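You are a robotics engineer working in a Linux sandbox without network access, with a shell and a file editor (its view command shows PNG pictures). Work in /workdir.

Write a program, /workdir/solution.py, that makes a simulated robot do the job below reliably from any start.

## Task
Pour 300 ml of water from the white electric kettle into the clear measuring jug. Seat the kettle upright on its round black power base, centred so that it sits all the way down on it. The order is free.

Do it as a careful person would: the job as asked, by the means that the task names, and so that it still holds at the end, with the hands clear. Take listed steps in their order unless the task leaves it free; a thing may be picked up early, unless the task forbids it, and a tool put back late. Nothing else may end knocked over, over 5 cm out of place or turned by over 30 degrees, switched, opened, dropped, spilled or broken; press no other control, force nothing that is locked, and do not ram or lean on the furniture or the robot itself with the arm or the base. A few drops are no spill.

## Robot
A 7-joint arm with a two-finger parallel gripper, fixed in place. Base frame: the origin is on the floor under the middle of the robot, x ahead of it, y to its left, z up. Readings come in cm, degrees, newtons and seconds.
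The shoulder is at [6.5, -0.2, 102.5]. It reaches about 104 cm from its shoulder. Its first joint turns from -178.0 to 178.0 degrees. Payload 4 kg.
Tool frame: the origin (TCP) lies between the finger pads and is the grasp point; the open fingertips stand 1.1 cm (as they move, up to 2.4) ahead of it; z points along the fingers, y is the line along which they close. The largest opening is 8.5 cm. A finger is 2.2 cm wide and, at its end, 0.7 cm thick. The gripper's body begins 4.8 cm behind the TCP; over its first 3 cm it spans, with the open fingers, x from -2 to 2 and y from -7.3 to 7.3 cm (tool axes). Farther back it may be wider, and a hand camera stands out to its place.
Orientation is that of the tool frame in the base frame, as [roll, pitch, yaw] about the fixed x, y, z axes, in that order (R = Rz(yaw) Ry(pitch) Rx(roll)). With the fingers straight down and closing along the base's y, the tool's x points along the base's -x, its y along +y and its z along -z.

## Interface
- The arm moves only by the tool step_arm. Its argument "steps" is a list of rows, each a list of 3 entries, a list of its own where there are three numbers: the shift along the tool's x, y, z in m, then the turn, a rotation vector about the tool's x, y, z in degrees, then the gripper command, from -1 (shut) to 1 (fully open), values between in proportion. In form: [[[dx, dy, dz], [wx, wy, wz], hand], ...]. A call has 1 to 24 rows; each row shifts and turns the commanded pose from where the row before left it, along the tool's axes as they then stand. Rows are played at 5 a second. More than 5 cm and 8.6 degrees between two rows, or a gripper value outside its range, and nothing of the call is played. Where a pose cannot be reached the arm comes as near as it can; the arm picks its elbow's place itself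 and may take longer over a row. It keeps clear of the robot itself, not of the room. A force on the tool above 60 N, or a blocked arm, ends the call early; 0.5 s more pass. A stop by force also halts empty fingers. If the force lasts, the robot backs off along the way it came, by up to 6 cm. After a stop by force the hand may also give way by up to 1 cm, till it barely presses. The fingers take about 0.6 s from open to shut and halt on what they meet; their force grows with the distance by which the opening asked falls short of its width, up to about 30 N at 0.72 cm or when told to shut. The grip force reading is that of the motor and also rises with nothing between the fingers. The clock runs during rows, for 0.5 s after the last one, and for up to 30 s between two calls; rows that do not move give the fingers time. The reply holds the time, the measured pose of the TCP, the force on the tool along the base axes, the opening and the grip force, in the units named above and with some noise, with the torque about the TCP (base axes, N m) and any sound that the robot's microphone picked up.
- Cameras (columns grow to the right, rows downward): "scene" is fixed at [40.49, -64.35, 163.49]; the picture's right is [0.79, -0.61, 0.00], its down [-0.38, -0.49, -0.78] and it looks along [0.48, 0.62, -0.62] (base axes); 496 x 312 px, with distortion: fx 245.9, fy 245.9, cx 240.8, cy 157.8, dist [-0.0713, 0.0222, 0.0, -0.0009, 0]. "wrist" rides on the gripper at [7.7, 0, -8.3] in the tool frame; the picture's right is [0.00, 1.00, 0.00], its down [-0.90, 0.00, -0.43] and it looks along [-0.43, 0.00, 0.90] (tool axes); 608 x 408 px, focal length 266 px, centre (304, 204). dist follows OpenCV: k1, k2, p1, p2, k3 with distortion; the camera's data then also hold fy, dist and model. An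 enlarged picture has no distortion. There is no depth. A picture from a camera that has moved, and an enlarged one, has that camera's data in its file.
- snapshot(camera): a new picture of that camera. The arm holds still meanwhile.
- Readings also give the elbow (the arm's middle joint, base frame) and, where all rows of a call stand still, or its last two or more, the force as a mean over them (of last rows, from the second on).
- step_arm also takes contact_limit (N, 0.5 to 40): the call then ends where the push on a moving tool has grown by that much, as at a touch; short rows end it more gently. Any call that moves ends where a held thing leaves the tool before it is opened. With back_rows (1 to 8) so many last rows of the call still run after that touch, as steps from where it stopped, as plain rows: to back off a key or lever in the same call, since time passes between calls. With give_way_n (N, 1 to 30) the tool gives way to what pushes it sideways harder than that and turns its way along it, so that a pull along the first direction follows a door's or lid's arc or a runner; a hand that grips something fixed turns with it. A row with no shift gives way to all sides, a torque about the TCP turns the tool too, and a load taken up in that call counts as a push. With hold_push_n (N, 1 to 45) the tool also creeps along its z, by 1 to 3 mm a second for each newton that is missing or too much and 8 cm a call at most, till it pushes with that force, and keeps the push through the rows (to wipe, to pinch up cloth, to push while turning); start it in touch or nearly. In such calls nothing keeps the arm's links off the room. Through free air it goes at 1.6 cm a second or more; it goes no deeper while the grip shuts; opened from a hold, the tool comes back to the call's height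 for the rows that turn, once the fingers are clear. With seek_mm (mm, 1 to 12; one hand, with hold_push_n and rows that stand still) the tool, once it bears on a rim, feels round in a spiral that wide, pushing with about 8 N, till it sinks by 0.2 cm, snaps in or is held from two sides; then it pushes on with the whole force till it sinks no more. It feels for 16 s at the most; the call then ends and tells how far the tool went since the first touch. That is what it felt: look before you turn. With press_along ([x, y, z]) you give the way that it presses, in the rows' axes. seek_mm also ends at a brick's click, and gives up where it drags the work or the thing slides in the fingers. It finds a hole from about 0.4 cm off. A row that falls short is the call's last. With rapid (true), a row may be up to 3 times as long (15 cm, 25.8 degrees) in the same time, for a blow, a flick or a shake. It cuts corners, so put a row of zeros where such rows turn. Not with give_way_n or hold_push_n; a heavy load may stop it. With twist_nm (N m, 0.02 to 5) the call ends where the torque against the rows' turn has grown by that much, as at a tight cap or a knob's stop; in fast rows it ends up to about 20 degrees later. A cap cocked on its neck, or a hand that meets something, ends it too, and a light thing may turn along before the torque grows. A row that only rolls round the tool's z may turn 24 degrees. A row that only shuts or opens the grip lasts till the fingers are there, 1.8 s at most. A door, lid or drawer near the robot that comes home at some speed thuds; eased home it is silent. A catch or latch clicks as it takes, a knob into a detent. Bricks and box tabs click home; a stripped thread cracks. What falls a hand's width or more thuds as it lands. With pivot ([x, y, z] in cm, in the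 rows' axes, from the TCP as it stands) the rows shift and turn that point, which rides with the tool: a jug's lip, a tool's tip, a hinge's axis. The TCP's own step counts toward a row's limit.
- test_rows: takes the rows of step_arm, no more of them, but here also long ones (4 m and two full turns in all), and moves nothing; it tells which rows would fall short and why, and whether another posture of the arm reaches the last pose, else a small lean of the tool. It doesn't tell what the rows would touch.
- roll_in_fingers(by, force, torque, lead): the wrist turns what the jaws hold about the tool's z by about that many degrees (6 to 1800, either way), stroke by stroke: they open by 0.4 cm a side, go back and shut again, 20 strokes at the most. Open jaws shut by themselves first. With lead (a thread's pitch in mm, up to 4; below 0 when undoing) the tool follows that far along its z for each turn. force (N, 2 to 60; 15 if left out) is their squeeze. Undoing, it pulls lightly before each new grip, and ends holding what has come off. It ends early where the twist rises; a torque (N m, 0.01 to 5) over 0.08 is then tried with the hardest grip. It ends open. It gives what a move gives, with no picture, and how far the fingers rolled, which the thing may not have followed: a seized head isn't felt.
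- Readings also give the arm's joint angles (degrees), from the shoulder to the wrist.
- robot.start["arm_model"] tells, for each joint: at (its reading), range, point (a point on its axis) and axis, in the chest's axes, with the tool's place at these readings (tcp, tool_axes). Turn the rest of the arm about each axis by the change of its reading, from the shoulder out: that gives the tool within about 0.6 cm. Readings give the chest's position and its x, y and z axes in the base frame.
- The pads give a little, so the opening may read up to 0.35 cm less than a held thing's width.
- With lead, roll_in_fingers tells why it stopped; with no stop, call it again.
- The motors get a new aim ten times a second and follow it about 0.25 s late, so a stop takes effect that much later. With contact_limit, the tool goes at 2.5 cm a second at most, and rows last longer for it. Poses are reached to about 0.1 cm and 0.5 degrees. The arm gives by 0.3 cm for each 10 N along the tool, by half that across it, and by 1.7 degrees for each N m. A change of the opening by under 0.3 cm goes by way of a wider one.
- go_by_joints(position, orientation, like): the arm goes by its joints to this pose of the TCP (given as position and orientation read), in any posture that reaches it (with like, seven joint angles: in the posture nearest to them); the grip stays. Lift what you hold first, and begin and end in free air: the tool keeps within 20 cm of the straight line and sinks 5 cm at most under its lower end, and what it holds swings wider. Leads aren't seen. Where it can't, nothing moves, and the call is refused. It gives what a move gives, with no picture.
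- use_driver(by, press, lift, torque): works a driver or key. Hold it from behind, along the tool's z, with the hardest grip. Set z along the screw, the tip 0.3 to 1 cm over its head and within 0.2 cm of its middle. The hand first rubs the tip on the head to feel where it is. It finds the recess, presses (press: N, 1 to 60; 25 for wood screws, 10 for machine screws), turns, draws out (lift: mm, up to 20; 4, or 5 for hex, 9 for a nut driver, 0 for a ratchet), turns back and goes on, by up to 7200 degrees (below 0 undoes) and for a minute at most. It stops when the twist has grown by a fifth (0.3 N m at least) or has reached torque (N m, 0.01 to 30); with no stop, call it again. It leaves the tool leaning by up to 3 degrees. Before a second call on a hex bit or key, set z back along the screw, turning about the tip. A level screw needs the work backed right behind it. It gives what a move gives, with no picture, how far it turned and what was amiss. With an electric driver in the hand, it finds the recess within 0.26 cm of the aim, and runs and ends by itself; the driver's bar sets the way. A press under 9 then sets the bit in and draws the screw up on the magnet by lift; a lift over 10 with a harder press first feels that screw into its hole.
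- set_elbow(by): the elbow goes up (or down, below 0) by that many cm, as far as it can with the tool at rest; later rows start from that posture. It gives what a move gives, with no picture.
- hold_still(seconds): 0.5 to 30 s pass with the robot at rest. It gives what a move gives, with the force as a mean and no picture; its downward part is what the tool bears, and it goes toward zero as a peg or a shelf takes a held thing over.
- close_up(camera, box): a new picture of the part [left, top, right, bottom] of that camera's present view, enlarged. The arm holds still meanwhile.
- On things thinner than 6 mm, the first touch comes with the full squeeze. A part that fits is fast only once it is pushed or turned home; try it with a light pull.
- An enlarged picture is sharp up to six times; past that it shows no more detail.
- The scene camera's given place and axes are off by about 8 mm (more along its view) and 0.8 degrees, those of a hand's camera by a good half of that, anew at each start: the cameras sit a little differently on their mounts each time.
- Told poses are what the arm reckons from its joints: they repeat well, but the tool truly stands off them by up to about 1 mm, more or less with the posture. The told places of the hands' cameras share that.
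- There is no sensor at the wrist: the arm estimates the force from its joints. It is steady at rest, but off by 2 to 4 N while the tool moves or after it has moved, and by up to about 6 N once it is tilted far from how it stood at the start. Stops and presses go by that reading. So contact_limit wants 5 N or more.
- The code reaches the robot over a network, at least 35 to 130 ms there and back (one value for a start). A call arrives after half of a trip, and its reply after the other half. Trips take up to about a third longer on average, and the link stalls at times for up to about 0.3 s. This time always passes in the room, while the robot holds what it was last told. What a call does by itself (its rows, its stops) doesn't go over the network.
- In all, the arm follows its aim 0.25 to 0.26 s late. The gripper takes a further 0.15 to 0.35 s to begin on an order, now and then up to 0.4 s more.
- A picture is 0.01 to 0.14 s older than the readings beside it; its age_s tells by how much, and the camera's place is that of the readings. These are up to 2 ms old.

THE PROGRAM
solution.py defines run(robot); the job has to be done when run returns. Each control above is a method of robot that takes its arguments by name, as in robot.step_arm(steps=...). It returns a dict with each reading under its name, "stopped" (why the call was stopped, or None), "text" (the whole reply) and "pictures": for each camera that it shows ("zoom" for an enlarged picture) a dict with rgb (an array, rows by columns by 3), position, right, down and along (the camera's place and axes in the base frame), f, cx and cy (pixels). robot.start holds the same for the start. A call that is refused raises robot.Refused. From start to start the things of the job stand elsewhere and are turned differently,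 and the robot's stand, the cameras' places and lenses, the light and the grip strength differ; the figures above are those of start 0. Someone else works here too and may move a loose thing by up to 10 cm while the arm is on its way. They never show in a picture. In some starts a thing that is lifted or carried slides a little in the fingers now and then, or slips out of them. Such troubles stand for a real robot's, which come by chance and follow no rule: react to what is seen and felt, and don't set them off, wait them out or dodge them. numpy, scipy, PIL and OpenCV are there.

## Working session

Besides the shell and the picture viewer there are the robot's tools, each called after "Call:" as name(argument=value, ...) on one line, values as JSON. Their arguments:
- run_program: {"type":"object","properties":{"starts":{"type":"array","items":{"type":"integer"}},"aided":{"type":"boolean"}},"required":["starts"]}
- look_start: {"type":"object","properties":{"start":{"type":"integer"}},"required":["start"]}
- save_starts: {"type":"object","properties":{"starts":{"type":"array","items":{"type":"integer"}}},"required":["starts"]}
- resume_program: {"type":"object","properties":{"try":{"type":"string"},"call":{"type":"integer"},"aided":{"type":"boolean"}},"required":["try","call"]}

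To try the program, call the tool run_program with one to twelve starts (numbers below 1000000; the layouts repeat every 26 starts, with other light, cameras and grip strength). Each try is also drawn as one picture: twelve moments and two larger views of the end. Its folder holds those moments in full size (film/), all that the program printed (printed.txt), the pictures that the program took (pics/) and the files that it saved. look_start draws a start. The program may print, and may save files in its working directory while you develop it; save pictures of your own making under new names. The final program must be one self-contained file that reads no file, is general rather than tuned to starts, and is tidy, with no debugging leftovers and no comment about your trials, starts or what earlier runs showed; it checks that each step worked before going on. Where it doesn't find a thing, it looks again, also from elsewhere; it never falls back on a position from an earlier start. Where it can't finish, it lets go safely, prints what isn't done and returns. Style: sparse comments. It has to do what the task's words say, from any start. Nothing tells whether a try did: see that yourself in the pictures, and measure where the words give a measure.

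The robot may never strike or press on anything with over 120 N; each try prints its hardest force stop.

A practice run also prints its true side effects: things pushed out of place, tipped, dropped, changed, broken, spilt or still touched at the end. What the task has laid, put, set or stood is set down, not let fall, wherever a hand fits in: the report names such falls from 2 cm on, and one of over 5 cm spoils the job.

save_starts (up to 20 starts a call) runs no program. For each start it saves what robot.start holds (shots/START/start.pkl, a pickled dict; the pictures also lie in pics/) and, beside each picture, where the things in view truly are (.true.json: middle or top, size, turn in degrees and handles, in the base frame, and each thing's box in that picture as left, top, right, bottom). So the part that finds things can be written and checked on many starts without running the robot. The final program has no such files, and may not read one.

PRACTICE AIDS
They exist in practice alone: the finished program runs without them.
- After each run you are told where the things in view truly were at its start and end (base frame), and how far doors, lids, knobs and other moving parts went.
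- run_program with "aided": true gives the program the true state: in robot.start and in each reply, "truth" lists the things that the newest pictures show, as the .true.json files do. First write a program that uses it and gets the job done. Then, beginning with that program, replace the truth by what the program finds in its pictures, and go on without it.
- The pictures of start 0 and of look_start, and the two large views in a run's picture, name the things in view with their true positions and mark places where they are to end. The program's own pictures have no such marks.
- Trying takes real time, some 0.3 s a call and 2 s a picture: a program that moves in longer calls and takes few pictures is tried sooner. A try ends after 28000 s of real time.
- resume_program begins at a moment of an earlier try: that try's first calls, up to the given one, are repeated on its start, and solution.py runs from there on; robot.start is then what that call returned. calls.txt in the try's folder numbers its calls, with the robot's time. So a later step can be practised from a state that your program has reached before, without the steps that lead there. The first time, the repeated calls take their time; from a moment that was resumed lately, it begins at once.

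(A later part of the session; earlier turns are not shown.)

```bash
cd /workdir/dev; cat p0_head.py p1_kin.py p2_arm.py p3_view.py
```

```text
"""Pour 300 ml from the kettle into the measuring jug, then seat the kettle on its base.

Lengths are in cm and angles in degrees, in the robot's base frame.
"""
import cv2
import numpy as np
from scipy.interpolate import CubicSpline
from scipy.ndimage import gaussian_filter1d
from scipy.optimize import least_squares
from scipy.spatial import KDTree
from scipy.spatial.transform import Rotation

UP = np.array([0.0, 0.0, 1.0])
COUNTER = 88.0


class Trouble(Exception):
    """A step did not work."""


def turn(vector):
    return Rotation.from_rotvec(vector, degrees=True).as_matrix()


def turn_of(matrix):
    return Rotation.from_matrix(matrix).as_rotvec(degrees=True)


def unit(vectors):
    return vectors / (np.linalg.norm(vectors, axis=-1, keepdims=True) + 1e-9)


def level_dir(angle):
    a = np.radians(angle)
    return np.stack([np.cos(a), np.sin(a), np.zeros_like(a)], -1)


def bearing(vector):
    return np.degrees(np.arctan2(vector[1], vector[0]))


def wrap(angle):
    return (angle + 180) % 360 - 180


def pose(position, axes=np.eye(3)):
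    out = np.eye(4)
    out[:3, :3], out[:3, 3] = axes, position
    return out


def apply(frame, points):
    return np.asarray(points) @ frame[:3, :3].T + frame[:3, 3]


def shifted(frame, by):
    return pose(frame[:3, 3] + by, frame[:3, :3])


def nudged(frame, by):
    return frame @ pose(by[:3], turn(by[3:]))


def apart(a, b):
    return np.linalg.norm(a[:3, 3] - b[:3, 3])


def lean(frame):
    return np.degrees(np.arccos(min(1, frame[2, 2])))


def tool_axes(heading, dip):
    """Fingers point along heading, dip degrees below level, the camera on top."""
    return turn(heading * UP) @ turn([0, 90 + dip, 0]) @ turn(180 * UP)


def between(a, b, count):
    """count poses on the straight way from a to b, the last being b."""
    t = np.arange(1, count + 1)[:, None] / count
    out = np.tile(np.eye(4), (count, 1, 1))
    out[:, :3, :3] = a[:3, :3] @ turn(t * turn_of(a[:3, :3].T @ b[:3, :3]))
    out[:, :3, 3] = a[:3, 3] + t * (b[:3, 3] - a[:3, 3])
    return out


def densify(start, stops, cm, degrees):
    out = []
    for stop in stops:
        angle = np.linalg.norm(turn_of(start[:3, :3].T @ stop[:3, :3]))
        out.extend(between(start, stop, int(np.ceil(max(apart(start, stop) / cm, angle / degrees, 0.01) - 1e-6))))
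        start = stop
    return out


class Kinematics:
    """The arm's model; every method works on many postures at once."""

    def __init__(self, start):
        model = start["arm_model"]
        chest = pose(start["chest position"], np.array(start["chest axes"]).T)
        self.at = np.array(model["at"])
        self.low, self.high = np.array(model["range"]).T
        self.points = apply(chest, model["point"])
        self.axes = np.array(model["axis"]) @ chest[:3, :3].T
        self.tool = chest @ pose(model["tcp"], turn(turn_of(np.array(model["tool_axes"]).T)))
        tool, points = self.forward(np.zeros((1, 7)))
        self.shoulder = np.r_[points[0, 0, :2], points[0, 1, 2]]
        self.upper, self.fore, self.hand = np.diff(np.r_[points[0, 1::2, 2], tool[0, 2, 3]])

    def forward(self, q):
        """Tool poses and the places of the joints."""
        frame = np.tile(np.eye(4), (len(q), 1, 1))
        points = np.empty((len(q), 7, 3))
        for i in range(7):
            points[:, i] = frame[:, :3, :3] @ self.points[i] + frame[:, :3, 3]
            frame[:, :3, :3] = frame[:, :3, :3] @ turn(np.outer(q[:, i] - self.at[i], self.axes[i]))
            frame[:, :3, 3] = points[:, i] - frame[:, :3, :3] @ self.points[i]
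        return frame @ self.tool, points

    def inverse(self, poses, bend):
        """Joint angles with the elbow at its highest and the wrist bent up (-1) or down (1)."""
        wrist = poses[:, :3, 3] - self.hand * poses[:, :3, 2] - self.shoulder
        cosine = ((wrist ** 2).sum(1) - self.upper ** 2 - self.fore ** 2) / (2 * self.upper * self.fore)
        elbow = np.arccos(np.clip(cosine, -1, 1))
        swing = np.arctan2(wrist[:, 1], wrist[:, 0])
        lean = (np.arctan2(np.hypot(wrist[:, 0], wrist[:, 1]), wrist[:, 2])
                - np.arctan2(self.fore * np.sin(elbow), self.upper + self.fore * np.cos(elbow)))
        forearm = Rotation.from_euler("ZY", np.c_[swing, lean + elbow]).as_matrix()
        m = forearm.transpose(0, 2, 1) @ poses[:, :3, :3]
        return np.degrees(np.c_[swing, lean, 0 * lean, elbow, -np.arctan2(bend * m[:, 1, 2], bend * m[:, 0, 2]),
                                bend * np.arccos(np.clip(m[:, 2, 2], -1, 1)),
                                np.arctan2(bend * m[:, 2, 1], bend * m[:, 2, 0])])

    def margin(self, q):
        """Degrees left to the nearest joint limit; a nearly straight elbow counts as one."""
        room = np.minimum(q - self.low, self.high - q)
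        room[:, 3] = np.minimum(2 * (self.high[3] - q[:, 3]), q[:, 3] - 15)
        return room.min(1)


class Arm:
    """Moves the tool to absolute poses and keeps track of the commanded one."""

    def __init__(self, robot):
        self.robot = robot
        self.kin = Kinematics(robot.start)
        self.reply = robot.start
        self.aim = self.measured()
        self.grip = 1.0

    def measured(self):
        axes = Rotation.from_euler("xyz", self.reply["orientation"], degrees=True).as_matrix()
        return pose(self.reply["position"], axes)

    def joints(self):
        return np.array(self.reply["joint angles"], float)

    def rows(self, poses):
        rows, before = [], self.aim
        for after in poses:
            step = np.linalg.inv(before) @ after
            rows.append([(step[:3, 3] / 100).tolist(), turn_of(step[:3, :3]).tolist(), self.grip])
            before = after
        return rows

    def attempt(self, stops, cm=4.0, degrees=8.0, settle=0, **options):
        """Go through the stops at so much a row; False if the way was cut short."""
        poses = densify(self.aim, stops, cm, degrees)
        poses += poses[-1:] * settle
        for i in range(0, len(poses), 24):
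            part = poses[i:i + 24]
            self.reply = self.robot.step_arm(steps=self.rows(part), **options)
            if self.reply["stopped"] or "out of reach" in self.reply["text"]:
                self.aim = self.measured()
                return False
            self.aim = part[-1]
        return True

    def follow(self, stops, **options):
        if not self.attempt(stops, **options):
            raise Trouble(f"a move was cut short ({self.reply['stopped'] or 'out of reach'})")

    def reachable(self, stops):
        return "every row is in reach" in self.robot.test_rows(steps=self.rows(stops))["text"]

    def fingers(self, opening):
        self.grip = float(np.clip(opening / 4.25 - 1, -1, 1))
        self.reply = self.robot.step_arm(steps=self.rows([self.aim]))

    def push(self):
        """The upward force on the tool at rest."""
        self.reply = self.robot.hold_still(seconds=0.5)
        return self.reply["mean force"][2]

    def raise_elbow(self):
        top = self.kin.forward(self.kin.inverse(self.aim[None], 1))[1][0, 3]
        if np.linalg.norm(top - self.reply["elbow"]) > 6:
            try:
                self.reply = self.robot.set_elbow(by=max(1.0, float(top[2] - self.reply["elbow"][2])))
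            except self.robot.Refused:
                pass

    def glide(self, q, *beyond):
        """Follow the way that evenly turning joints would take, raised where the hand would hang low."""
        count = int(np.clip(np.abs(q - self.joints()).max() / 15 + 1, 1, 22))
        way = self.kin.forward(np.linspace(self.joints(), q, count + 1)[1:])[0]
        way[:, 2, 3] += np.maximum(0, 114 - (placed(way, HAND_BALLS)[..., 2] - HAND_BALLS[:, 3]).min(1))
        way = [*way[:count - len(beyond)], *beyond]
        return self.reachable(way) and self.attempt(way)

    def travel(self, goal, bend):
        """Take the empty hand to a pose in free air, by joints where rows cannot get there."""
        now, q = self.joints(), self.kin.inverse(goal[None], bend)[0]
        if abs(now[2]) < 100:
            # The wrist is bent over to its other side high up, where nothing is in its way.
            if bend * now[5] < 0 and self.glide(np.r_[now[0] - now[2], 12, 0, 62, now[4], -35 * bend, now[6]]):
                self.glide(np.r_[self.joints()[:5], 55 * bend, self.joints()[6]])
            if bend * self.joints()[5] > 0 and self.glide(q, goal) and np.abs(self.joints() - q)[2:].max() < 100:
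                return True
        try:
            angles = Rotation.from_matrix(goal[:3, :3]).as_euler("xyz", degrees=True)
            self.reply = self.robot.go_by_joints(position=goal[:3, 3].tolist(), orientation=angles.tolist(),
                                                 like=q.tolist())
        except self.robot.Refused:
            return False
        self.aim = self.measured()
        return not self.reply["stopped"]

    def swing(self, goal):
        """Take the level hand to a pose by circling the shoulder, with room left for the elbow."""
        reach = [tool[:3, 3] - self.kin.shoulder for tool in (self.aim, goal)]
        ends = [(bearing(r), np.hypot(*r[:2]), r[2], wrap(bearing(tool[:3, 2]) - bearing(r)))
                for r, tool in zip(reach, (self.aim, goal))]
        way = []
        for around, radius, height, aside in np.linspace(*ends, 12)[1:-1]:
            along, across = self.kin.hand * level_dir(aside)[:2]
            radius = max(radius, along + np.sqrt(max(0, 29 ** 2 - across ** 2)))
            way.append(pose(self.kin.shoulder + radius * level_dir(around) + height * UP,
                            turn((around + aside - bearing(goal[:3, 2])) * UP) @ goal[:3, :3]))
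        self.follow(way + [goal], cm=2.5, degrees=5)
        self.raise_elbow()


class View:
    """One picture; mount is the camera's measured shift and turn from where it is said to be."""

    def __init__(self, picture, wrist=True, mount=np.zeros(6), holding=False):
        self.wrist, self.holding = wrist, holding
        self.focal = picture["f"]
        self.centre = np.array([picture["cx"], picture["cy"]]) - 0.5
        self.lens = np.c_[self.focal * np.eye(3, 2), np.r_[self.centre, 1]]
        self.distortion = np.array(picture.get("dist", np.zeros(5)), float)
        self.rgb = picture["rgb"]
        if self.distortion.any():
            self.rgb = cv2.undistort(self.rgb, self.lens, self.distortion)
        self.gray = cv2.cvtColor(self.rgb.astype(np.float32), cv2.COLOR_RGB2GRAY)
        axes = turn(turn_of(np.array([picture[name] for name in ("right", "down", "along")]).T))
        self.frame = nudged(pose(picture["position"], axes), mount)

    def pixels(self, points):
        local = (points - self.frame[:3, 3]) @ self.frame[:3, :3]
        return self.centre + self.focal * local[..., :2] / np.maximum(local[..., 2:], 0.1)

    def shows(self, pixels):
        """Inside the picture and not behind the fingers or the kettle on them."""
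        across, down = np.moveaxis((pixels - self.centre) / self.focal, -1, 0)
        inside = ((pixels > 2) & (pixels < np.array(self.gray.shape[::-1]) - 3)).all(-1)
        if self.holding:
            return inside & (down < -0.1)
        free = (down < 0.1 + 0.5 * np.maximum(0, np.abs(across) - 0.55)) | (np.abs(across) < 0.28)
        return inside & free if self.wrist else inside

    def box(self, points):
        """The part of the camera's own, distorted picture that holds the points."""
        local = apply(np.linalg.inv(self.frame), points)
        pixels = cv2.projectPoints(local, np.zeros(3), np.zeros(3), self.lens, self.distortion)[0][:, 0]
        size = np.array(self.gray.shape[::-1])
        low = np.clip(pixels.min(0), 0, size - 40)
        return [int(x) for x in np.r_[low, np.clip(pixels.max(0), low + 40, size)]]

    def sample(self, image, pixels):
        return cv2.remap(image, pixels.astype(np.float32), None, cv2.INTER_LINEAR, borderMode=cv2.BORDER_REPLICATE)


CELL = 0.4
GRID = np.stack(np.meshgrid(np.arange(5, 110, CELL), np.arange(-80, 80, CELL)), -1)


def ring_votes(views, radius, height, dark):
    """For each cell of GRID, how well the views show a level circle round it."""
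    reach = int(radius / CELL) + 3
    offsets = CELL * (np.arange(-reach, reach + 1) + 1j * np.arange(-reach, reach + 1)[:, None])
    band = np.exp(-((np.abs(offsets) - radius) / CELL) ** 2).astype(np.float32)
    band /= band.sum()
    kernel = band * np.exp(1j * np.angle(offsets) * (1 if dark else 2))
    points = np.dstack([GRID, np.full(GRID.shape[:2], height)])
    field, count = 0, 0
    for view in views:
        pixels = view.pixels(points)
        seen = view.shows(pixels)
        flat = cv2.GaussianBlur(view.sample(cv2.GaussianBlur(view.gray, (0, 0), 0.6), pixels), (0, 0), 0.6)
        rows, columns = np.gradient(flat)
        slope = columns + 1j * rows
        slope /= np.hypot(np.abs(slope), 0.3 * flat + 3 if dark else 1.5)
        field, count = field + seen * (slope if dark else slope ** 2), count + seen
    votes = sum(cv2.filter2D(part(field), -1, part(kernel)) for part in (np.real, np.imag))
    return votes / (cv2.filter2D(count.astype(np.float32), -1, band) + 1.5)
```

```bash
cd /workdir/dev; cat p4_fit.py p5_things.py p6_tall.py p7_plan.py
```

```text
def ring(radius, height, keep=None):
    """Points of a level circle, with the ways along it and out of it."""
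    out = level_dir(np.arange(0.0, 360, 4))
    out = out if keep is None else out[keep(out)]
    return np.stack([radius * out + height * UP, np.cross(UP, out), out], 1)


def tube(path, radius, eye):
    """The same for both borders of a round bar, as seen from eye."""
    along = unit(np.gradient(path, axis=0))
    sight = unit(np.cross(along, np.cross(eye - path, along)))
    lean = radius / np.sum(sight * (eye - path), 1, keepdims=True)
    sides = [lean * sight + side * np.sqrt(np.abs(1 - lean ** 2)) * np.cross(along, sight) for side in (1, -1)]
    return np.concatenate([np.stack([path + radius * out, along, out], 1) for out in sides])


def edges(view, outline, frame, reach):
    """Where the picture has an edge within reach of each point of an outline.

    Outlines of black parts point from dark to light; the clear jug's edges may go either way.
    """
    marks, dark = outline(apply(np.linalg.inv(frame), view.frame[:3, 3]))
    pixels = view.pixels(apply(frame, marks[:, 0]))
    seen = view.shows(pixels)
    if seen.sum() < 8:
        return None
    marks, pixels = marks[seen], pixels[seen]
    along, out = (view.pixels(apply(frame, marks[:, 0] + 0.05 * marks[:, i])) - pixels for i in (1, 2))
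    normal = unit(along[:, ::-1] * [1, -1])
    normal *= np.sign(np.sum(normal * out, 1, keepdims=True))
    scale = np.median(np.linalg.norm(along, axis=1)) / 0.05
    step = max(0.5, reach * scale / 16)
    offsets = step * np.arange(-20, 21)
    profile = view.sample(cv2.GaussianBlur(view.gray, (0, 0), max(0.6, step)),
                          pixels[:, None] + normal[:, None] * offsets[:, None])
    if dark:
        light = np.maximum(profile.max(1, keepdims=True), 0.4 * np.median(view.gray[::4, ::4]))
        slope = np.gradient(np.maximum(profile / light, 0.33), axis=1) / 0.04
    else:
        slope = np.abs(cv2.blur(np.gradient(profile, axis=1), (1, 3)))
    best = np.argmax((slope * np.exp(-0.5 * (offsets / max(reach * scale, 2)) ** 2))[:, 1:-1], 1) + 1
    before, peak, after = (slope[np.arange(len(best)), best + i] for i in (-1, 0, 1))
    shift = offsets[best] + step * np.clip((after - before) / (2 * (2 * peak - before - after) + 1e-6), -1, 1)
    weight = np.clip(peak, 0, 1)
    slack = max(0.7, 0.25 * reach * scale)
    return marks[:, 0], pixels + normal * shift[:, None], normal * (weight / slack)[:, None], weight * (np.abs(shift) < 2 * slack)


def fit(views, things, reaches, mount=np.zeros(6)):
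    """Lay outlines on the pictures' edges.

    things holds (outline, pose, how far each of its six freedoms may be off); mount is the same for the camera.
    Returns the poses, the share of each outline that met an edge, and the camera's shift.
    """
    spread = np.array([thing[2] for thing in things] + [mount], float)
    cameras = [view.frame for view in views]

    def place(x):
        shifts = x.reshape(-1, 6) * spread
        for view, camera in zip(views, cameras):
            view.frame = nudged(camera, shifts[-1])
        return [nudged(thing[1], shift) for thing, shift in zip(things, shifts)]

    def misfit(x):
        frames = place(x)
        return np.concatenate([x] + [np.sum((view.pixels(apply(frames[i], points)) - found) * normal, 1)
                                     for view, i, (points, found, normal, _) in pairs])

    x = np.zeros(spread.size)
    for reach in reaches:
        frames = place(x)
        pairs = [(view, i, edges(view, thing[0], frames[i], reach)) for view in views for i, thing in enumerate(things)]
        pairs = [pair for pair in pairs if pair[2]]
        x = least_squares(misfit, x, loss="cauchy", max_nfev=8).x
    shares = [np.mean(np.concatenate([[0.0]] + [pair[2][3] for pair in pairs if pair[1] == i])) for i in range(len(things))]
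    return place(x), shares, x[-6:] * mount


HANDLE = CubicSpline([0, 2.3, 4.5, 6.9, 10.6, 14.4, 16.8, 18.9, 20.7], [
    (7.0, 0, 17.82), (9.26, 0, 17.87), (11.34, 0, 17.14), (12.2, 0, 14.98), (12.42, 0, 11.29), (12.61, 0, 7.51),
    (11.98, 0, 5.22), (10.21, 0, 4.16), (8.41, 0, 3.84)])(np.linspace(0.3, 20.5, 44))


def handle_outline(eye):
    marks = tube(HANDLE, 1.1, eye)
    sight = eye - marks[:, 0]
    ahead = np.clip(-np.sum(marks[:, 0, :2] * sight[:, :2], 1) / np.sum(sight[:, :2] ** 2, 1), 0, 1)
    x, y, z = (marks[:, 0] + ahead[:, None] * sight).T
    past_body = (np.hypot(x, y) > 7.9 - 0.085 * z) | (z > 20.5) | (ahead == 0)
    past_handle = np.linalg.norm(np.cross(HANDLE - marks[:, :1], unit(sight)[:, None]), axis=-1).min(1) > 1
    return marks[past_body & past_handle], True


def kettle_outline(eye):
    """The kettle stands on its origin with the handle toward x."""
    lid = ring(5.92, 19.66, lambda out: (np.abs(out[:, 0] - 0.175) < 0.775) & (eye[2] > 24))
    band = ring(7.8, 1.28, lambda out: out @ eye > 10 + 0.1 * eye[2])
    band[:, 2] = UP
    return np.concatenate([handle_outline(eye)[0], lid, band]), True


def base_outline(eye):
    return np.concatenate([ring(8.98, 2.1, lambda out: out @ eye < 8), ring(8.98, 0.1, lambda out: out @ eye > 10)]), True


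def jug_outline(eye):
    heights = np.linspace(0.8, 13, 30)[:, None]
    sides = tube(heights * UP, 4.96 + 0.073 * heights, eye * [1, 1, 0] + 7 * UP)
    return np.concatenate([ring(6, 14.54), ring(4.91, 0.1, lambda out: out @ eye > 0), sides]), False


def contrast(views, outline, frame):
    """How much lighter the pictures are just outside an outline than just inside."""
    gains = []
    for view in views:
        marks = outline(apply(np.linalg.inv(frame), view.frame[:3, 3]))[0]
        pixels = view.pixels(apply(frame, marks[:, None, 0] + marks[:, None, 2] * [[-0.7], [0.7]]))
        inside, outside = view.sample(view.gray, pixels)[view.shows(pixels).all(1)].T
        gains.append((outside - inside) / (outside + inside + 40))
    return np.mean(np.concatenate(gains + [np.zeros(20)]))


def peaks(votes, count):
    votes, found = votes.copy(), []
    for _ in range(count):
        best = np.unravel_index(votes.argmax(), votes.shape)
        found.append((np.r_[GRID[best], COUNTER], votes[best]))
        votes[np.linalg.norm(GRID - GRID[best], axis=-1) < 6] = -1
    return found


def search(view, outline, frame, reach):
    """Slide an outline over the counter to where the picture shows it best; also tells how well."""
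    marks, dark = outline(apply(np.linalg.inv(frame), view.frame[:3, 3]))
    points = apply(frame, marks[:, 0])
    along, out = ((view.pixels(apply(frame, marks[:, 0] + 0.05 * marks[:, i])) - view.pixels(points)) @ [1, 1j] for i in (1, 2))
    normal = 1j * along / np.abs(along) * np.sign(np.imag(out / along))
    flat = cv2.GaussianBlur(view.gray, (0, 0), max(0.8, 0.2 * view.focal / np.linalg.norm(frame[:3, 3] - view.frame[:3, 3])))
    rows, columns = np.gradient(flat)
    slope = (columns + 1j * rows) / np.hypot(np.hypot(rows, columns), 0.1 * flat + 2 if dark else 0.6)
    shifts = np.mgrid[-reach:reach:0.3, -reach:reach:0.3, 0:1].reshape(3, -1).T
    pixels = view.pixels(points + shifts[:, None])
    seen = view.shows(pixels)
    met = (view.sample(slope.real, pixels) + 1j * view.sample(slope.imag, pixels)) / normal
    scores = (seen * np.real(met if dark else met ** 2)).sum(1) / np.maximum(seen.sum(1), 0.7 * len(points))
    return shifted(frame, shifts[scores.argmax()]), scores.max()


LEVELS = np.arange(1.2, 9, 0.03)


def wall_steps(view, jug):
    """For each level, how much less red light there is just inside the jug's far and near walls than outside."""
    red = cv2.GaussianBlur(np.log(view.rgb[..., 0] + 8.0), (0, 0), 0.8)
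    toward = bearing(apply(np.linalg.inv(jug), view.frame[:3, 3]))
    out, heights = level_dir(toward + np.r_[120:241:2, -60:61:2]), LEVELS[:, None, None]
    outside, inside = (view.pixels(apply(jug, (4.7 + 0.072 * heights + by) * out + heights * UP)) for by in (0.1, -0.1))
    return cv2.blur(view.sample(red, outside) - view.sample(red, inside), (3, 1)) * view.shows(outside)


def water_in(steps):
    """The ml up to the water's edge, or None. Ripples move its far and near sides apart by equal amounts."""
    far, near = gaussian_filter1d(np.tanh(steps / 0.025).reshape(len(LEVELS), 2, -1).mean(2).clip(0), 2, axis=0).T
    scores = np.sqrt(np.outer(far, near)) * np.exp(-((LEVELS[:, None] - LEVELS - 0.2) / 1.2) ** 4)
    level = LEVELS[list(np.unravel_index(scores.argmax(), scores.shape))].mean()
    note('water', scores.max(), level, np.diff(LEVELS[list(np.unravel_index(scores.argmax(), scores.shape))])[0])
    return np.pi * (4.73 + 0.036 * (level + 0.5)) ** 2 * (level - 0.5) if scores.max() > 0.6 else None


def tall_things(views, known):
    """Rows of x, y and top for what stands well above the counter, by comparing neighbouring views.

    known holds the places and radii of things to leave out.
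    """
    heights = np.r_[0, 30, 50, 65, 75, 82, np.arange(COUNTER - 1, COUNTER + 24, 1.2)]
    details = [cv2.GaussianBlur(v.gray, (0, 0), 1) - cv2.GaussianBlur(v.gray, (0, 0), 3) for v in views]
    aims = np.array([apply(view.frame, [0, 0, 90]) for view in views])
    pixels = np.stack(np.meshgrid(*(np.arange(0, n, 2) for n in views[0].gray.shape[::-1])), -1)
    cells = []
    for view, detail, aim in zip(views, details, aims):
        rays = np.dstack([(pixels - view.centre) / view.focal, np.ones(pixels.shape[:2])]) @ view.frame[:3, :3].T
        rays /= np.maximum(-rays[..., 2:], 0.1)
        eye, own, scores = view.frame[:3, 3], detail[::2, ::2], []
        for height in heights:
            total = count = 0
            for i in np.argsort(np.linalg.norm(aims - aim, axis=1))[1:4]:
                there = views[i].pixels(eye + rays * (eye[2] - height))
                other, seen = views[i].sample(details[i], there), views[i].shows(there)
                total += seen * cv2.blur(2 * own * other, (5, 5)) / (cv2.blur(own ** 2 + other ** 2, (5, 5)) + 8)
                count += seen
            scores.append(total / np.maximum(count, 1.6))
        scores = np.array(scores)
        top = heights[scores.argmax(0)]
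        sure = (scores.max(0) > np.maximum(0.45, scores[heights < COUNTER + 5].max(0) + 0.15)) & view.shows(pixels)
        cells.append(np.unique(np.round((eye + rays[sure] * (eye[2] - top[sure, None])) / 2), axis=0))
    cells, counts = np.unique(np.concatenate(cells), axis=0, return_counts=True)
    cells = 2 * cells[counts >= 2][::-1]
    posts = cells[np.unique(cells[:, :2], axis=0, return_index=True)[1]]
    for place, radius in known:
        posts = posts[np.linalg.norm(posts[:, :2] - place[:2], axis=1) > radius]
    return posts[KDTree(posts).query_ball_point(posts, 6.1, return_length=True) > 5]


CARRY = 106.0
SEAT = 1.7 * UP
LIP = np.array([-8.0, 0.0, 19.6])
HEADINGS = np.arange(-180.0, 180, 5)
DIPS = np.array([0, 12, 24, 38])
HAND_BALLS = np.array([[0, 4.5, 0, 1.5], [0, -4.5, 0, 1.5], [0, 5.3, -5, 2.2], [0, -5.3, -5, 2.2], [7.7, 0, -10, 4],
                       [0, 0, -10, 4.5], [0, 0, -17, 4.5], [0, 0, -24, 4.5], [0, 0, -31, 5.5]])
KETTLE_BALLS = np.r_[np.c_[6.4 * level_dir(HEADINGS[::9]) + 1.5 * UP, np.full(8, 1.6)],
                     [[0, 0, 8, 7.2], [0, 0, 15, 6.6], [5.8, -10, 2.5, 1.5], [12.4, 0, 7, 1.5], [12.2, 0, 14, 1.5]]]

# The tool in the kettle's frame: on the top of the handle, or level with both fingers through it.
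PINCHES = [pose([9.3, 0, 17.9], tool_axes(heading, dip)) for heading, dip in ((0, 90), (0, 76), (180, 72))]
HOOK = pose([9.2, 1.8, 11.3], turn([-90, 0, 0]))


def placed(frames, balls):
    return balls[:, :3] @ frames[..., :3, :3].swapaxes(-1, -2) + frames[..., None, :3, 3]


def standing(place, yaw):
    return pose(place, turn(yaw * UP))


def hung(tilt=0.0):
    """The hook once the kettle has settled on the fingers under its weight."""
    sag = [np.interp(tilt, [0, 64], ends) for ends in ([-2.5, -1], [-5.5, 1.5], [-8.5, -2.5])]
    return pose([10, 0, 17], turn(sag).T) @ pose([-9.7, -0.15, -17]) @ HOOK


def hooking(kettle, dip):
    """The tool's way into the handle; it starts dipped, so that the wrist comes down last."""
    return [kettle @ pose([0, -back, up]) @ nudged(HOOK, [0, 0, 0, -dip * part, 0, 0])
            for back, up, part in ((9, 22, 1), (8.5, 11, 0.75), (8, 0, 0.5), (4, 0, 0.25), (0, 0, 0))]


def hovering(tool, shoulder):
    """Above a pinch, leaning out so that the wrist stays in its range."""
    axes = turn(20 * unit(np.cross(tool[:3, 3] - shoulder, UP))) @ tool[:3, :3]
    return pose(tool[:3, 3] - 14 * axes[:, 2], axes)


def pouring(jug, yaw, tilt):
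    """The kettle tilted, with its lip over the jug and its foot clear of the rim."""
    rise = 18.8 * max(0, (np.cos(np.radians(tilt)) - 0.4) / 0.6)
    lip = standing(jug + 2 * level_dir(yaw) + (18.8 + rise) * UP, yaw)
    return lip @ pose([0, 0, 0], turn([0, -tilt, 0])) @ pose(-LIP)


def lowering(kettle, shoulder):
    """The kettle's way down to a pose; far out it slants in under anything that overhangs the place."""
    out = (kettle[:3, 3] - shoulder) * [1, 1, 0]
    out = unit(out) * np.clip((np.linalg.norm(out) - 55) / 20, 0, 1)
    top = standing(np.r_[kettle[:2, 3], CARRY] - 5 * out, bearing(kettle[:3, 0]))
    return np.array([top, shifted(kettle, 3 * UP - 2 * out), shifted(kettle, 1.7 * UP), kettle])


class Planner:
    """Chooses among ways by how near they come to the joints' limits and to the things around."""

    def __init__(self, kin, posts, jug):
        self.kin, self.posts = kin, posts
        rim = np.concatenate([jug + radius * level_dir(HEADINGS[::3]) + 14.5 * UP for radius in (3, 6, 9.5)])
        self.tree = KDTree(np.concatenate([np.r_[posts, rim] - depth * UP for depth in range(0, 18, 3)]))

    def crowding(self, frames, balls):
        gaps = self.tree.query(placed(frames, balls), distance_upper_bound=12)[0] - balls[:, 3]
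        return (np.maximum(0, 4.5 - gaps.min(1)) ** 3).sum(1) / 20

    def cost(self, tools, kettles=None, bend=-1):
        """One figure for each way, given as tool poses and those of the kettle with them."""
        tools = np.array(tools)
        q = np.unwrap(self.kin.inverse(tools.reshape(-1, 4, 4), bend).reshape(len(tools), -1, 7), period=360, axis=1)
        margin = self.kin.margin(q.reshape(-1, 7)).reshape(len(tools), -1).min(1)
        cost = (np.maximum(0, 25 - margin) / 8) ** 2 + 100 * (margin < 5) + self.crowding(tools, HAND_BALLS)
        if kettles is None:
            return cost
        kettles = np.array(kettles)
        reach = np.linalg.norm((kettles @ [0, 0, 10, 1])[..., :2] - self.kin.shoulder[:2], axis=-1).min(1)
        return cost + self.crowding(kettles, KETTLE_BALLS) + (np.maximum(0, 26 - reach) / 3) ** 2

    def carried(self, kettles):
        return self.cost(np.array(kettles) @ hung(), kettles)

    def entry(self, kettles):
        """For each kettle, the cost of the hand's best way into the handle, and that way's dip."""
        costs = np.array([self.cost([hooking(kettle, dip) for kettle in kettles]) for dip in DIPS])
        costs += np.abs(DIPS - 24)[:, None] / 30
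        return costs.min(0), DIPS[costs.argmin(0)]

    def pinching(self, kettles):
        """The cost of each pinch on each kettle."""
        return np.array([self.cost([[tool, shifted(tool, 6 * UP), hovering(tool, self.kin.shoulder)]
                                    for tool in kettles @ pinch], kettles[:, None], 1) for pinch in PINCHES])

    def grab(self, kettle, base):
        """How to slide and then turn the kettle so that it can be hooked, and with which pinch."""
        ahead, middle, plans = bearing(base - kettle[:3, 3]), len(HEADINGS) // 2, []
        for slide in [0 * UP] + [cm * level_dir(ahead + aside) for cm in (4, 8, 12) for aside in (-45, 0, 45)]:
            turned = np.array([shifted(kettle, slide) @ standing([0, 0, 0], angle) for angle in HEADINGS])
            steps = np.maximum(self.pinching(turned), self.pinching(kettle[None]))
            moves = np.c_[np.maximum.accumulate(steps[:, middle::-1], 1)[:, :0:-1], np.maximum.accumulate(steps[:, middle:], 1)]
            moves += 1 + np.abs(HEADINGS) / 90 + np.linalg.norm(slide) / 3 + 0.2 * np.arange(len(PINCHES))[:, None]
            costs = ((HEADINGS != 0) | slide.any()) * moves.min(0) + self.entry(turned)[0]
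            costs += self.carried([[shifted(k, (CARRY - COUNTER) * UP)] for k in turned])
            best = costs.argmin()
            plans.append((costs[best], slide, HEADINGS[best], PINCHES[moves[:, best].argmin()]))
        return min(plans, key=lambda plan: plan[0])

    def pour(self, jug):
        """The kettle's heading for pouring."""
        costs = self.carried([[pouring(jug, yaw, tilt) for tilt in (0, 35, 60, 85)] for yaw in HEADINGS])
        return HEADINGS[np.argmin(costs + 0.3 * (np.roll(costs, 1) + np.roll(costs, -1)).clip(0, 10))]

    def seat(self, base):
        """The kettle's way onto its base, with the hand coming from the open side of the counter."""
        ways = np.array([lowering(base @ standing(SEAT, yaw), self.kin.shoulder) for yaw in HEADINGS])
        handle = wrap(bearing(base[:3, 3] - self.kin.shoulder) - HEADINGS)
        costs = self.carried(ways) + self.entry(ways[:, -1])[0]
        return ways[np.argmin(costs + np.abs(handle - 100) / 40 + 100 * ((handle < 85) | (handle > 140)))]

    def hiding(self, kettles, target, eye):
        """How much of the kettle, the hand and the arm stands between the eye and the target."""
        tools = kettles @ hung()
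        joints = self.kin.forward(self.kin.inverse(tools, -1))[1]
        links = np.linspace(joints[:, [1, 3]], joints[:, [3, 5]], 5, axis=1).reshape(len(tools), -1, 3)
        offsets = np.concatenate([placed(kettles, KETTLE_BALLS), placed(tools, HAND_BALLS), links], 1) - target
        radii = np.r_[KETTLE_BALLS[:, 3], HAND_BALLS[:, 3], np.full(10, 7)]
        gaps = np.linalg.norm(np.cross(offsets, unit(eye - target)), axis=-1) - radii
        return np.maximum(0, 7 - gaps.min(1)) ** 2 / 4

    def aside(self, kettle, jug, eye):
        """The least shift of the kettle that lets the eye see into the jug."""
        shifts = np.mgrid[-24:25:6, -24:25:6, 0:13:6].reshape(3, -1).T
        ways = np.array([between(kettle, shifted(kettle, shift), 3) for shift in shifts])
        costs = self.carried(ways) + self.hiding(ways[:, -1], jug + 3 * UP, eye)
        return shifts[np.argmin(costs + np.linalg.norm(shifts, axis=1) / 15)]

    def view(self, place, distance):
        """Where to hold the kettle so that the hand's camera looks past it at a place."""
        tools = np.array([standing(np.r_[place[:2], CARRY], angle) @ hung() for angle in HEADINGS])
        tools[:, :2, 3] = place[:2] - tools[:, :2, :3] @ [5, 0, distance]
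        kettles = tools @ np.linalg.inv(hung())
        askew = np.abs(wrap(bearing(place - self.kin.shoulder) - HEADINGS - 110))
        return kettles[np.argmin(self.carried(kettles[:, None]) + askew / 60)]
```

```bash
cd /workdir/dev; cat p8_job.py; cat dbg.py e13.py ed.py
```

```text
TARGET = 300
UNTILTED = 65.0
SURVEY = [(b, 25, 64) for b in (55, 35, 15, -5, -25, -45)] + [(b, 38, 42) for b in (-35, -15, 5, 25, 45)]
FIXED = np.zeros(6)
FLAT = [1, 1, 0, 0, 0, 0]
LEANING = [1, 1, 0.7, 5, 5, 5]
WIDE = (3, 2, 1.2, 0.8, 0.4, 0.3)


class Job:
    def __init__(self, robot):
        self.robot, self.arm = robot, Arm(robot)
        self.wrist_mount, self.scene_mount = FIXED, None
        self.kettle = self.base = self.jug = self.planner = self.empty = None
        self.sweeps = self.seatings = self.dip = 0
        self.held = self.seated = self.gauged = False
        self.poured, self.steepest, self.tilt, self.heading = 0.0, UNTILTED, 0.0, 0.0

    def look(self, holding=False):
        return View(self.robot.snapshot(camera="wrist")["pictures"]["wrist"], True, self.wrist_mount, holding)

    def zoom(self, whole, place, radius, height):
        """An enlarged picture of a place, by the camera that took the whole one."""
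        box = whole.box(place + np.r_[ring(radius, -1)[:, 0], ring(radius, height)[:, 0]])
        camera, mount = ("wrist", self.wrist_mount) if whole.wrist else ("scene", self.scene_mount)
        return View(self.robot.close_up(camera=camera, box=box)["pictures"]["zoom"], whole.wrist, mount, whole.holding)

    def go(self, goal, bend):
        if not self.arm.travel(goal, bend):
            raise Trouble("the arm found no way")
        self.arm.raise_elbow()

    def survey(self):
        """Sweep the hand's camera over the counter, each time along another line."""
        views, (aside, out) = [], ((0, 0), (8, -3), (-8, 2))[self.sweeps % 3]
        self.sweeps += 1
        for around, radius, dip in SURVEY:
            place = self.arm.kin.shoulder * [1, 1, 0] + (radius + out) * level_dir(around + aside) + 133 * UP
            self.arm.travel(pose(place, tool_axes(around + aside, dip)), 1)
            views.append(self.look())
        self.find_kettle_and_base(views)
        self.find_jug(views)
        posts = tall_things(views, [(apply(self.kettle, [3, 0, 0]), 13), (self.base[:3, 3], 10), (self.jug, 11),
                                    (self.arm.kin.shoulder, 22)])
        self.planner = Planner(self.arm.kin, posts, self.jug)
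        if self.scene_mount is None:
            self.align_scene_camera()

    def find_kettle_and_base(self, views):
        lid = peaks(ring_votes(views, 5.9, 107.7, True), 1)[0][0]
        if self.seatings and np.linalg.norm(lid - self.base[:3, 3]) < 8:
            (self.kettle,), (share,), _ = fit(views, [(kettle_outline, self.kettle, LEANING)], WIDE)
            note('resurvey', share, E=self.kettle)
            if share > 0.5:
                return
        kettle = max((standing(lid, yaw) for yaw in HEADINGS), key=lambda frame: contrast(views, handle_outline, frame))
        base = pose(peaks(ring_votes(views, 8.95, 89.7, True), 1)[0][0])
        things = [(kettle_outline, kettle, [1, 1, 0, 0, 0, 5]), (base_outline, base, [1, 1, 0.3, 3, 3, 0])]
        found, shares, shift = fit(views, things, (1.5, 0.8, 0.4, 0.3), np.repeat([0.3, 0.25], 3))
        note('survey', *shares, lean(found[-1]))
        if min(shares) < 0.5:
            raise Trouble(f"the {('kettle', 'base')[np.argmin(shares)]} was not found")
        flat = lean(found[1]) < 2 and shares[1] > 0.75
        if flat:
            things[1] = (base_outline, base, FLAT)
            found, _, more = fit(views, things, (1.2, 0.6, 0.3), np.repeat([0.3, 0.25], 3))
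            shift += more
        self.kettle, self.base = found
        self.wrist_mount = self.wrist_mount + shift
        if not flat:
            self.inspect_base()

    def inspect_base(self):
        """Measure from above how a base lies that its cord props up."""
        place, views = self.base[:3, 3], []
        for aside in (-30, 0, 30):
            heading = bearing(place - self.arm.kin.shoulder) + aside
            if self.arm.travel(pose(place - 13 * level_dir(heading) + 29 * UP, tool_axes(heading, 42)), 1):
                views.append(self.zoom(self.look(), place, 12, 4))
        (base,), (share,), _ = fit(views, [(base_outline, self.base, LEANING[:5] + [0])], (1, 0.6, 0.4, 0.25, 0.2))
        note('inspect', len(views), share, *apply(base, SEAT), lean(base), bearing(base[:3, 2]))
        if share > 0.5:
            self.base = base

    def find_jug(self, views):
        votes = ring_votes(views, 5.9, 102.5, False) + cv2.dilate(ring_votes(views, 4.7, 88.2, False), np.ones((3, 3)))
        others = [self.kettle[:3, 3], self.base[:3, 3]]
        found = []
        for place, vote in [peak for peak in peaks(votes, 14) if np.linalg.norm(peak[0] - others, axis=1).min() > 12][:3]:
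            (jug,), (share,), _ = fit(views, [(jug_outline, pose(place), FLAT)], (0.8, 0.4))
            found.append((vote + share, jug[:3, 3]))
        score, jug = max(found, key=lambda entry: entry[0])
        note('jug', *sorted(f[0] for f in found)[::-1])
        if score < 1.22:
            raise Trouble("the jug was not found")
        self.jug, self.empty = jug, None

    def align_scene_camera(self):
        view = View(self.robot.start["pictures"]["scene"], False)
        told = view.frame

        def match(mount):
            view.frame = nudged(told, mount)
            return contrast([view], kettle_outline, self.kettle) + contrast([view], base_outline, self.base) / 2

        coarse = max((np.r_[0, 0, 0, a, b, 0] for a, b in np.mgrid[-3:3:16j, -3:3:16j].reshape(2, -1).T), key=match)
        view.frame = nudged(told, coarse)
        things = [(kettle_outline, self.kettle), (base_outline, self.base), (jug_outline, pose(self.jug))]
        self.scene_mount = coarse + fit([view], [thing + (FIXED,) for thing in things], (1.2, 0.8, 0.6), np.full(6, 0.8))[2]

    def see_kettle(self):
        (kettle,), (share,), _ = fit([self.look()], [(kettle_outline, self.kettle, [1, 1, 0, 0, 0, 3])], WIDE[1:])
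        note('see', share, apart(kettle, self.kettle), E=kettle)
        if share < 0.5 or apart(kettle, self.kettle) > 2:
            raise Trouble("the kettle is not where it was")
        self.kettle = kettle

    def see_held(self):
        thing = (kettle_outline, self.arm.aim @ np.linalg.inv(hung()), [0.5, 0.5, 0.5, 3, 3, 4])
        (kettle,), (share,), _ = fit([self.look()], [thing], (1.2, 0.8, 0.5, 0.3))
        note('held', share, apart(kettle, thing[1]), E=kettle)
        if share < 0.5 or apart(kettle, thing[1]) > 3:
            raise Trouble("the kettle does not hang on the fingers as it should")
        return kettle

    def turn_kettle(self, slide, angle, pinch):
        """Slide and turn it on the counter by the top of its handle."""
        arm = self.arm
        arm.fingers(6.4)
        self.go(hovering(self.kettle @ pinch, arm.kin.shoulder), 1)
        self.see_kettle()
        try:
            arm.follow([shifted(self.kettle @ pinch, 6 * UP)], settle=1)
            self.see_kettle()
            arm.follow([shifted(self.kettle @ pinch, 4 * UP), self.kettle @ pinch], cm=1.2, contact_limit=10)
            arm.fingers(0)
            if not 1.5 < arm.reply["width"] < 3:
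                raise Trouble("the fingers missed the handle")
            way = [shifted(self.kettle, slide) @ standing([0, 0, 0], a) for a in np.linspace(0, angle, int(abs(angle) / 4) + 2)]
            arm.follow([kettle @ pinch for kettle in way], cm=0.8, settle=1)
            self.kettle = way[-1]
        finally:
            arm.fingers(6)
            arm.attempt([shifted(arm.aim, 6 * UP), hovering(arm.aim, arm.kin.shoulder)], cm=2.5)
        self.see_kettle()

    def hook_kettle(self):
        """Put both fingers through the handle, spread them and lift."""
        arm = self.arm
        self.dip = self.planner.entry([self.kettle])[1][0]
        arm.fingers(3.5)
        self.go(hooking(self.kettle, self.dip)[0], -1)
        self.see_kettle()
        try:
            arm.follow(hooking(self.kettle, self.dip)[:3], cm=3, degrees=5)
            arm.raise_elbow()
            self.see_kettle()
            arm.follow(hooking(self.kettle, self.dip)[2:], cm=1.5, degrees=4, contact_limit=10)
        except Trouble:
            self.withdraw()
            raise
        arm.fingers(8.5)
        self.held, self.seated = True, False
        arm.follow([shifted(arm.aim, 2 * UP), shifted(self.kettle, 3 * UP) @ hung()], cm=0.8, degrees=2, settle=2)
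        self.see_held()
        self.rise()

    def pick_up(self):
        if apart(self.kettle, self.base) > 8:
            cost, slide, angle, pinch = self.planner.grab(self.kettle, self.base[:3, 3])
            note('plan', cost, np.linalg.norm(slide), angle)
            if angle or slide.any():
                self.turn_kettle(slide, angle, pinch)
        self.hook_kettle()

    def rise(self):
        kettle = self.arm.aim @ np.linalg.inv(hung())
        self.arm.follow([lowering(kettle, self.arm.kin.shoulder)[0] @ hung()], cm=2)

    def set_down(self, kettle):
        """Lower it until its weight is off the fingers; returns the views taken as the hand leaves."""
        arm = self.arm
        arm.attempt([shifted(kettle, 1.2 * UP) @ hung()], cm=0.5)
        hanging = arm.push()
        for depth in np.arange(0, 2.7, 0.3):
            if not arm.attempt([shifted(kettle, -depth * UP) @ hung()], cm=0.4) or arm.push() > hanging + 10:
                break
        note('down', depth, hanging, arm.reply['force'][2])
        self.kettle, self.held = shifted(kettle, min(0, 0.5 - depth) * UP), False
        self.dip = self.planner.entry([self.kettle])[1][0]
        return self.withdraw()

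    def withdraw(self):
        arm, way, views = self.arm, hooking(self.kettle, self.dip), []
        arm.fingers(3.5)
        for stop in way[::-1]:
            if apart(stop, way[-1]) > apart(arm.aim, way[-1]) - 1.5:
                arm.attempt([stop], cm=1.2 if apart(stop, way[-1]) < 10 else 3, degrees=4)
                views.append(self.look())
        return views

    def put_back(self):
        """Stand the kettle where it was taken from."""
        way = lowering(self.kettle, self.arm.kin.shoulder)
        if apart(self.arm.aim, way[2] @ hung()) > 5:
            self.tilt_to(0)
            self.rise()
            self.arm.swing(way[0] @ hung())
            self.arm.follow(way[1:3] @ hung(), cm=1.5)
        self.set_down(way[3])

    def look_past(self, place, distance):
        """The hand camera's view of a place, past the upright kettle."""
        self.arm.swing(self.planner.view(place, distance) @ hung())
        return self.look(holding=True)

    def glimpse(self):
        """The scene camera's view of the jug, with the kettle out of its way meanwhile."""
        arm, whole = self.arm, View(self.robot.start["pictures"]["scene"], False, self.scene_mount)
        aside = self.planner.aside(arm.aim @ np.linalg.inv(hung()), self.jug, whole.frame[:3, 3])
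        arm.follow([shifted(arm.aim, aside)], cm=2.5, settle=3)
        view = self.zoom(whole, self.jug, 7.5, 15)
        if aside.any():
            arm.follow([shifted(arm.aim, -aside)], cm=2.5)
        return view

    def read_jug(self, view, empty=None):
        """Whether a close view shows the jug in its place; takes its level too, if that shows."""
        jug, score = search(view, jug_outline, pose(self.jug), 8)
        note('sight', view.wrist, score, apart(jug, pose(self.jug)))
        if score < 0.4 or apart(jug, pose(self.jug)) > 1.5:
            return False
        jug = fit([view], [(jug_outline, jug, [0.5, 0.5, 0.3, 0.3, 0.3, 0])], (0.4, 0.3, 0.3))[0][0]
        water = water_in(wall_steps(view, jug) - (wall_steps(empty, jug) if empty else 0))
        if water and self.steepest > UNTILTED:
            self.poured, self.gauged = water, True
        note('read', self.steepest, water, score)
        return True

    def come_to_jug(self):
        self.heading = self.planner.pour(self.jug)
        self.arm.swing(pouring(self.jug, self.heading, 0) @ hung())

    def check_jug(self):
        """See that the jug stands under the lip and read it, by the scene camera or else by the hand's."""
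        for distance in (38, 44, 33, 38):
            view = self.glimpse()
            if self.read_jug(view, self.empty):
                if self.steepest == UNTILTED:
                    self.empty = view
                if self.gauged or self.steepest < 79:
                    return
            self.tilt_to(0)
            whole = self.look_past(self.jug, distance)
            jug, score = search(self.zoom(whole, self.jug, 18, 15), jug_outline, pose(self.jug), 13)
            note('past', score, apart(jug, pose(self.jug)))
            if score > 0.45 and apart(jug, pose(self.jug)) > 1:
                self.jug, self.empty = jug[:3, 3], None
                self.planner = Planner(self.arm.kin, self.planner.posts, self.jug)
            elif self.read_jug(self.zoom(whole, self.jug, 7.5, 15)):
                return self.come_to_jug()
            self.come_to_jug()
        raise Trouble("the jug was not found")

    def tilt_to(self, tilt):
        if tilt != self.tilt:
            way = np.linspace(self.tilt, tilt, int(abs(tilt - self.tilt) / 3) + 2)[1:]
            self.tilt = tilt
            self.arm.follow([pouring(self.jug, self.heading, t) @ hung(t) for t in way], cm=3)

    def short(self):
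        return self.poured < TARGET - 9 and self.steepest < (98 if self.poured else 85)

    def fill(self):
        """Pour by steps of the tilt. A step gives some 11 ml, and 22 ml more for each degree that it adds."""
        self.come_to_jug()
        self.see_held()
        self.check_jug()
        if self.steepest == UNTILTED:
            self.tilt_to(50)
            self.check_jug()
        elif self.poured:
            self.steepest -= 2  # taken up anew, the kettle may hang a little steeper
        while self.short():
            need = TARGET - self.poured
            step = np.clip((need - 35 * (need > 60) - 11) / 22, 0.1, 5)
            self.steepest, self.gauged = self.steepest + step, False
            self.poured += 11 + 22 * step if self.poured else 0
            self.tilt_to(self.steepest)
            self.robot.hold_still(seconds=2.5)
            self.tilt_to(self.steepest - 12)
            self.check_jug()
        self.tilt_to(0)

    def find_base(self):
        """Look at the base past the kettle, until two sightings agree."""
        for distance in (36, 43, 31):
            view = self.look_past(self.base[:3, 3], distance)
            base, score = search(view, base_outline, self.base, 13)
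            base = fit([view], [(base_outline, base, FLAT)], (0.8, 0.4, 0.3))[0][0]
            note('base', score, apart(base, self.base))
            if score > 0.35 and apart(base, self.base) < 1.2:
                self.base = between(self.base, base, 2)[0]
                return
            if score > 0.35:
                self.base = base
        raise Trouble("the base was not found")

    def seat(self):
        self.find_base()
        way, off = self.planner.seat(self.base), np.zeros(3)
        self.arm.swing(way[0] @ hung())
        for stops in (way[:1], way[1:3], way[2:3]):
            self.arm.follow([shifted(kettle, -off) @ hung() for kettle in stops], cm=1.5, settle=1)
            error = (self.see_held() - stops[-1])[:3, 3] * [1, 1, 0]
            off += error - unit(error) * min(0.25, np.linalg.norm(error))
        note('slip', *off)
        self.seatings += 1
        views = self.set_down(shifted(way[3], -off))
        (kettle,), (share,), _ = fit(views[1:], [(kettle_outline, self.kettle, LEANING)], WIDE)
        error = kettle[:3, 3] - way[3, :3, 3]
        note('seated', share, *error, lean(kettle), E=kettle)
        if share < 0.5:
            raise Trouble("the kettle is not where it was set down")
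        self.kettle = kettle
        self.seated = (np.linalg.norm(error[:2]) < 1.2 and error[2] < 0.6 and kettle[2, 3] > COUNTER + 1
                       and lean(kettle) < max(2, lean(self.base) + 0.5))

    def work(self):
        if self.planner is None:
            self.survey()
        self.pick_up()
        if self.short():
            self.fill()
        self.seat()

    def let_go(self):
        """Free the hand in a place known to be clear, and have the counter surveyed anew."""
        for way_out in (self.put_back, self.seat, self.put_back):
            try:
                if self.held:
                    way_out()
            except (Trouble, self.robot.Refused) as trouble:
                print(f"Could not set the kettle down there: {trouble}.")
        self.planner = None

    def missing(self):
        checks = (("the level in the jug could not be read", self.gauged),
                  (f"the jug holds about {self.poured:.0f} ml", abs(self.poured - TARGET) < 25),
                  ("the kettle is not seated on its base", self.seated))
        return [what for what, done in checks if not done]


def run(robot):
    job = Job(robot)
    for _ in range(8):
        try:
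            job.work()
        except (Trouble, robot.Refused) as trouble:
            print(f"Starting over: {trouble}.")
            job.let_go()
        if job.held or (not job.short() and (job.seated or job.seatings >= 3)):
            break
    if job.missing():
        print(f"Not done: {'; '.join(job.missing())}.")
    else:
        print(f"Done: the jug holds about {job.poured:.0f} ml and the kettle is seated on its base.")

import pickle, time
def things(d):
    out={}
    for t in d['truth']: out.setdefault(t['name'],{}).update(t)
    return out
def kettle_truth(d):
    k=things(d)['electric kettle']
    c=np.array(k['centre'])-3.15*level_dir(k['yaw']); c[2]=k['foot_top_z'][0]
    return c,k['yaw']
def jug_truth(d):
    k=things(d)['measuring jug']
    c=np.array(k['centre'])-1.4*level_dir(k['yaw']); c[2]=88
    return c,k['yaw']
def rep(A,tag,sec=0.5):
    r=A.robot.hold_still(seconds=sec); A.reply=r
    k=things(r).get('electric kettle',{}) if 'truth' in r else {}
    print(tag,r['t'],'F',r['mean force'][2],'w',r['width'],r['grasp_force'],'K',k.get('centre'),k.get('yaw'),k.get('tilt'))
    return r
KPTS={('electric kettle','centre'):[3.15,0,9.8],('electric kettle','handles'):[12.51,0.0,11.3],('kettle lid','centre'):[.34,0.0,19.9],('kettle lid','handles'):[-1.28,0,22.2],('kettle lid','pivot'):[6.16,0,19.9],
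 ('kettle switch','centre'):[5.58,-9.64,2.2],('kettle switch','handles'):[5.84,-10.07,2.6],('kettle switch','pivot'):[3.63,-6.26,2.2]}
def kpose(d):
    t=things(d); a=[];b=[]
    for (n,f),p in KPTS.items():
        if n in t and f in t[n]: a.append(p); b.append(np.ravel(t[n][f]))
    if len(a)<4: return None
    a=np.array(a);b=np.array(b); u=a-a.mean(0); v=b-b.mean(0)
    if 'kettle lid' in t: u=np.r_[u,[[0,8,0]]]; v=np.r_[v,[8*np.array(t['kettle lid']['axis'])]]
    R=Rotation.align_vectors(v,u)[0].as_matrix()
    return pose(b.mean(0)-R@a.mean(0),R)
def dpose(T0,T1,at=(12.5,0,11.6)):
    D=np.linalg.inv(T0)@T1
    return 'r %d %d %d'%tuple(np.round(turn_of(D[:3,:3])))+' s %.1f %.1f %.1f'%tuple(apply(D,at)-at)

AFTER=None; NOTES=[]; CUR={}
def note(tag,*v,E=None):
    s=tag+' '+' '.join('%.2f'%x if isinstance(x,(float,np.floating)) else str(x) for x in v)
    if E is not None and CUR.get('truth'):
        T=kpose({'truth':CUR['truth']})
        if T is not None: s+=' | '+dpose(T,E,(0,0,0))
    NOTES.append('%.0f #%d %s'%(CUR.get('t',0),len(CUR['log']),s))
_run=run
def run(robot):
    log=CUR['log']=[]; last={'r':robot.start}; jobs=[]
    def rec(tag,r):
        a=last['r']; CUR['truth']=r.get('truth')
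        for p in r['pictures'].values(): log.append((tag,p,a['position'],a['orientation'],a['joint angles'],r.get('truth'),a['width']))
        return r
    def who():
        import sys; f=sys._getframe(2); n=[]
        while f and len(n)<4: n.append(f.f_code.co_name); f=f.f_back
        return '/'.join(x for x in n[1:] if x not in('work','run'))
    rec('start',robot.start)
    class R:
        def __getattr__(s,k):
            f=getattr(robot,k)
            if k not in('step_arm','go_by_joints','set_elbow','hold_still'): return f
            def g(**kw):
                try: r=f(**kw)
                except robot.Refused as e: note('REFUSED',k,str(e)[:200],np.round(kw.get('like',0)),np.round(last['r']['joint angles'])); raise
                last['r']=r; CUR['t']=r['t']
                if r['stopped'] or 'out of reach' in r['text']: note('STOP',k,str(r['stopped'])[:50],np.round(r['position']),np.round(r['joint angles']),np.round(r['force']),[l for l in r['text'].split('\n') if 'out of reach' in l])
                if k=='go_by_joints': note('joints',np.round(kw['like']),np.round(r['joint angles']))
                import re
                for l in r['text'].split('\n'):
                    if re.search('sound|heard',l,re.I): note('SOUND',l[:100])
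                return r
            return g
        def snapshot(s,**k): return rec(who(),robot.snapshot(**k))
        def close_up(s,**k): return rec('Z'+who(),robot.close_up(**k))
    init=Job.__init__
    def ini(self,r): init(self,r); jobs.append(self)
    Job.__init__=ini
    try:
        _run(R()); J=jobs[0]
        if AFTER: AFTER(J)
    finally:
        open('notes.txt','w').write('\n'.join(NOTES)+'\n')
        pickle.dump(log,open('log.pkl','wb')); pickle.dump({k:getattr(jobs[0],k) for k in ('wrist_mount','scene_mount','jug','base','kettle')},open('job.pkl','wb'))
def sub(f,a,b):
    s=open(f).read(); assert a in s,(f,a); open(f,'w').write(s.replace(a,b))
def cut(f,a,b,new):
    s=open(f).read(); i=s.index(a); j=s.index(b,i) if b else len(s); open(f,'w').write(s[:i]+new+s[j:])
```

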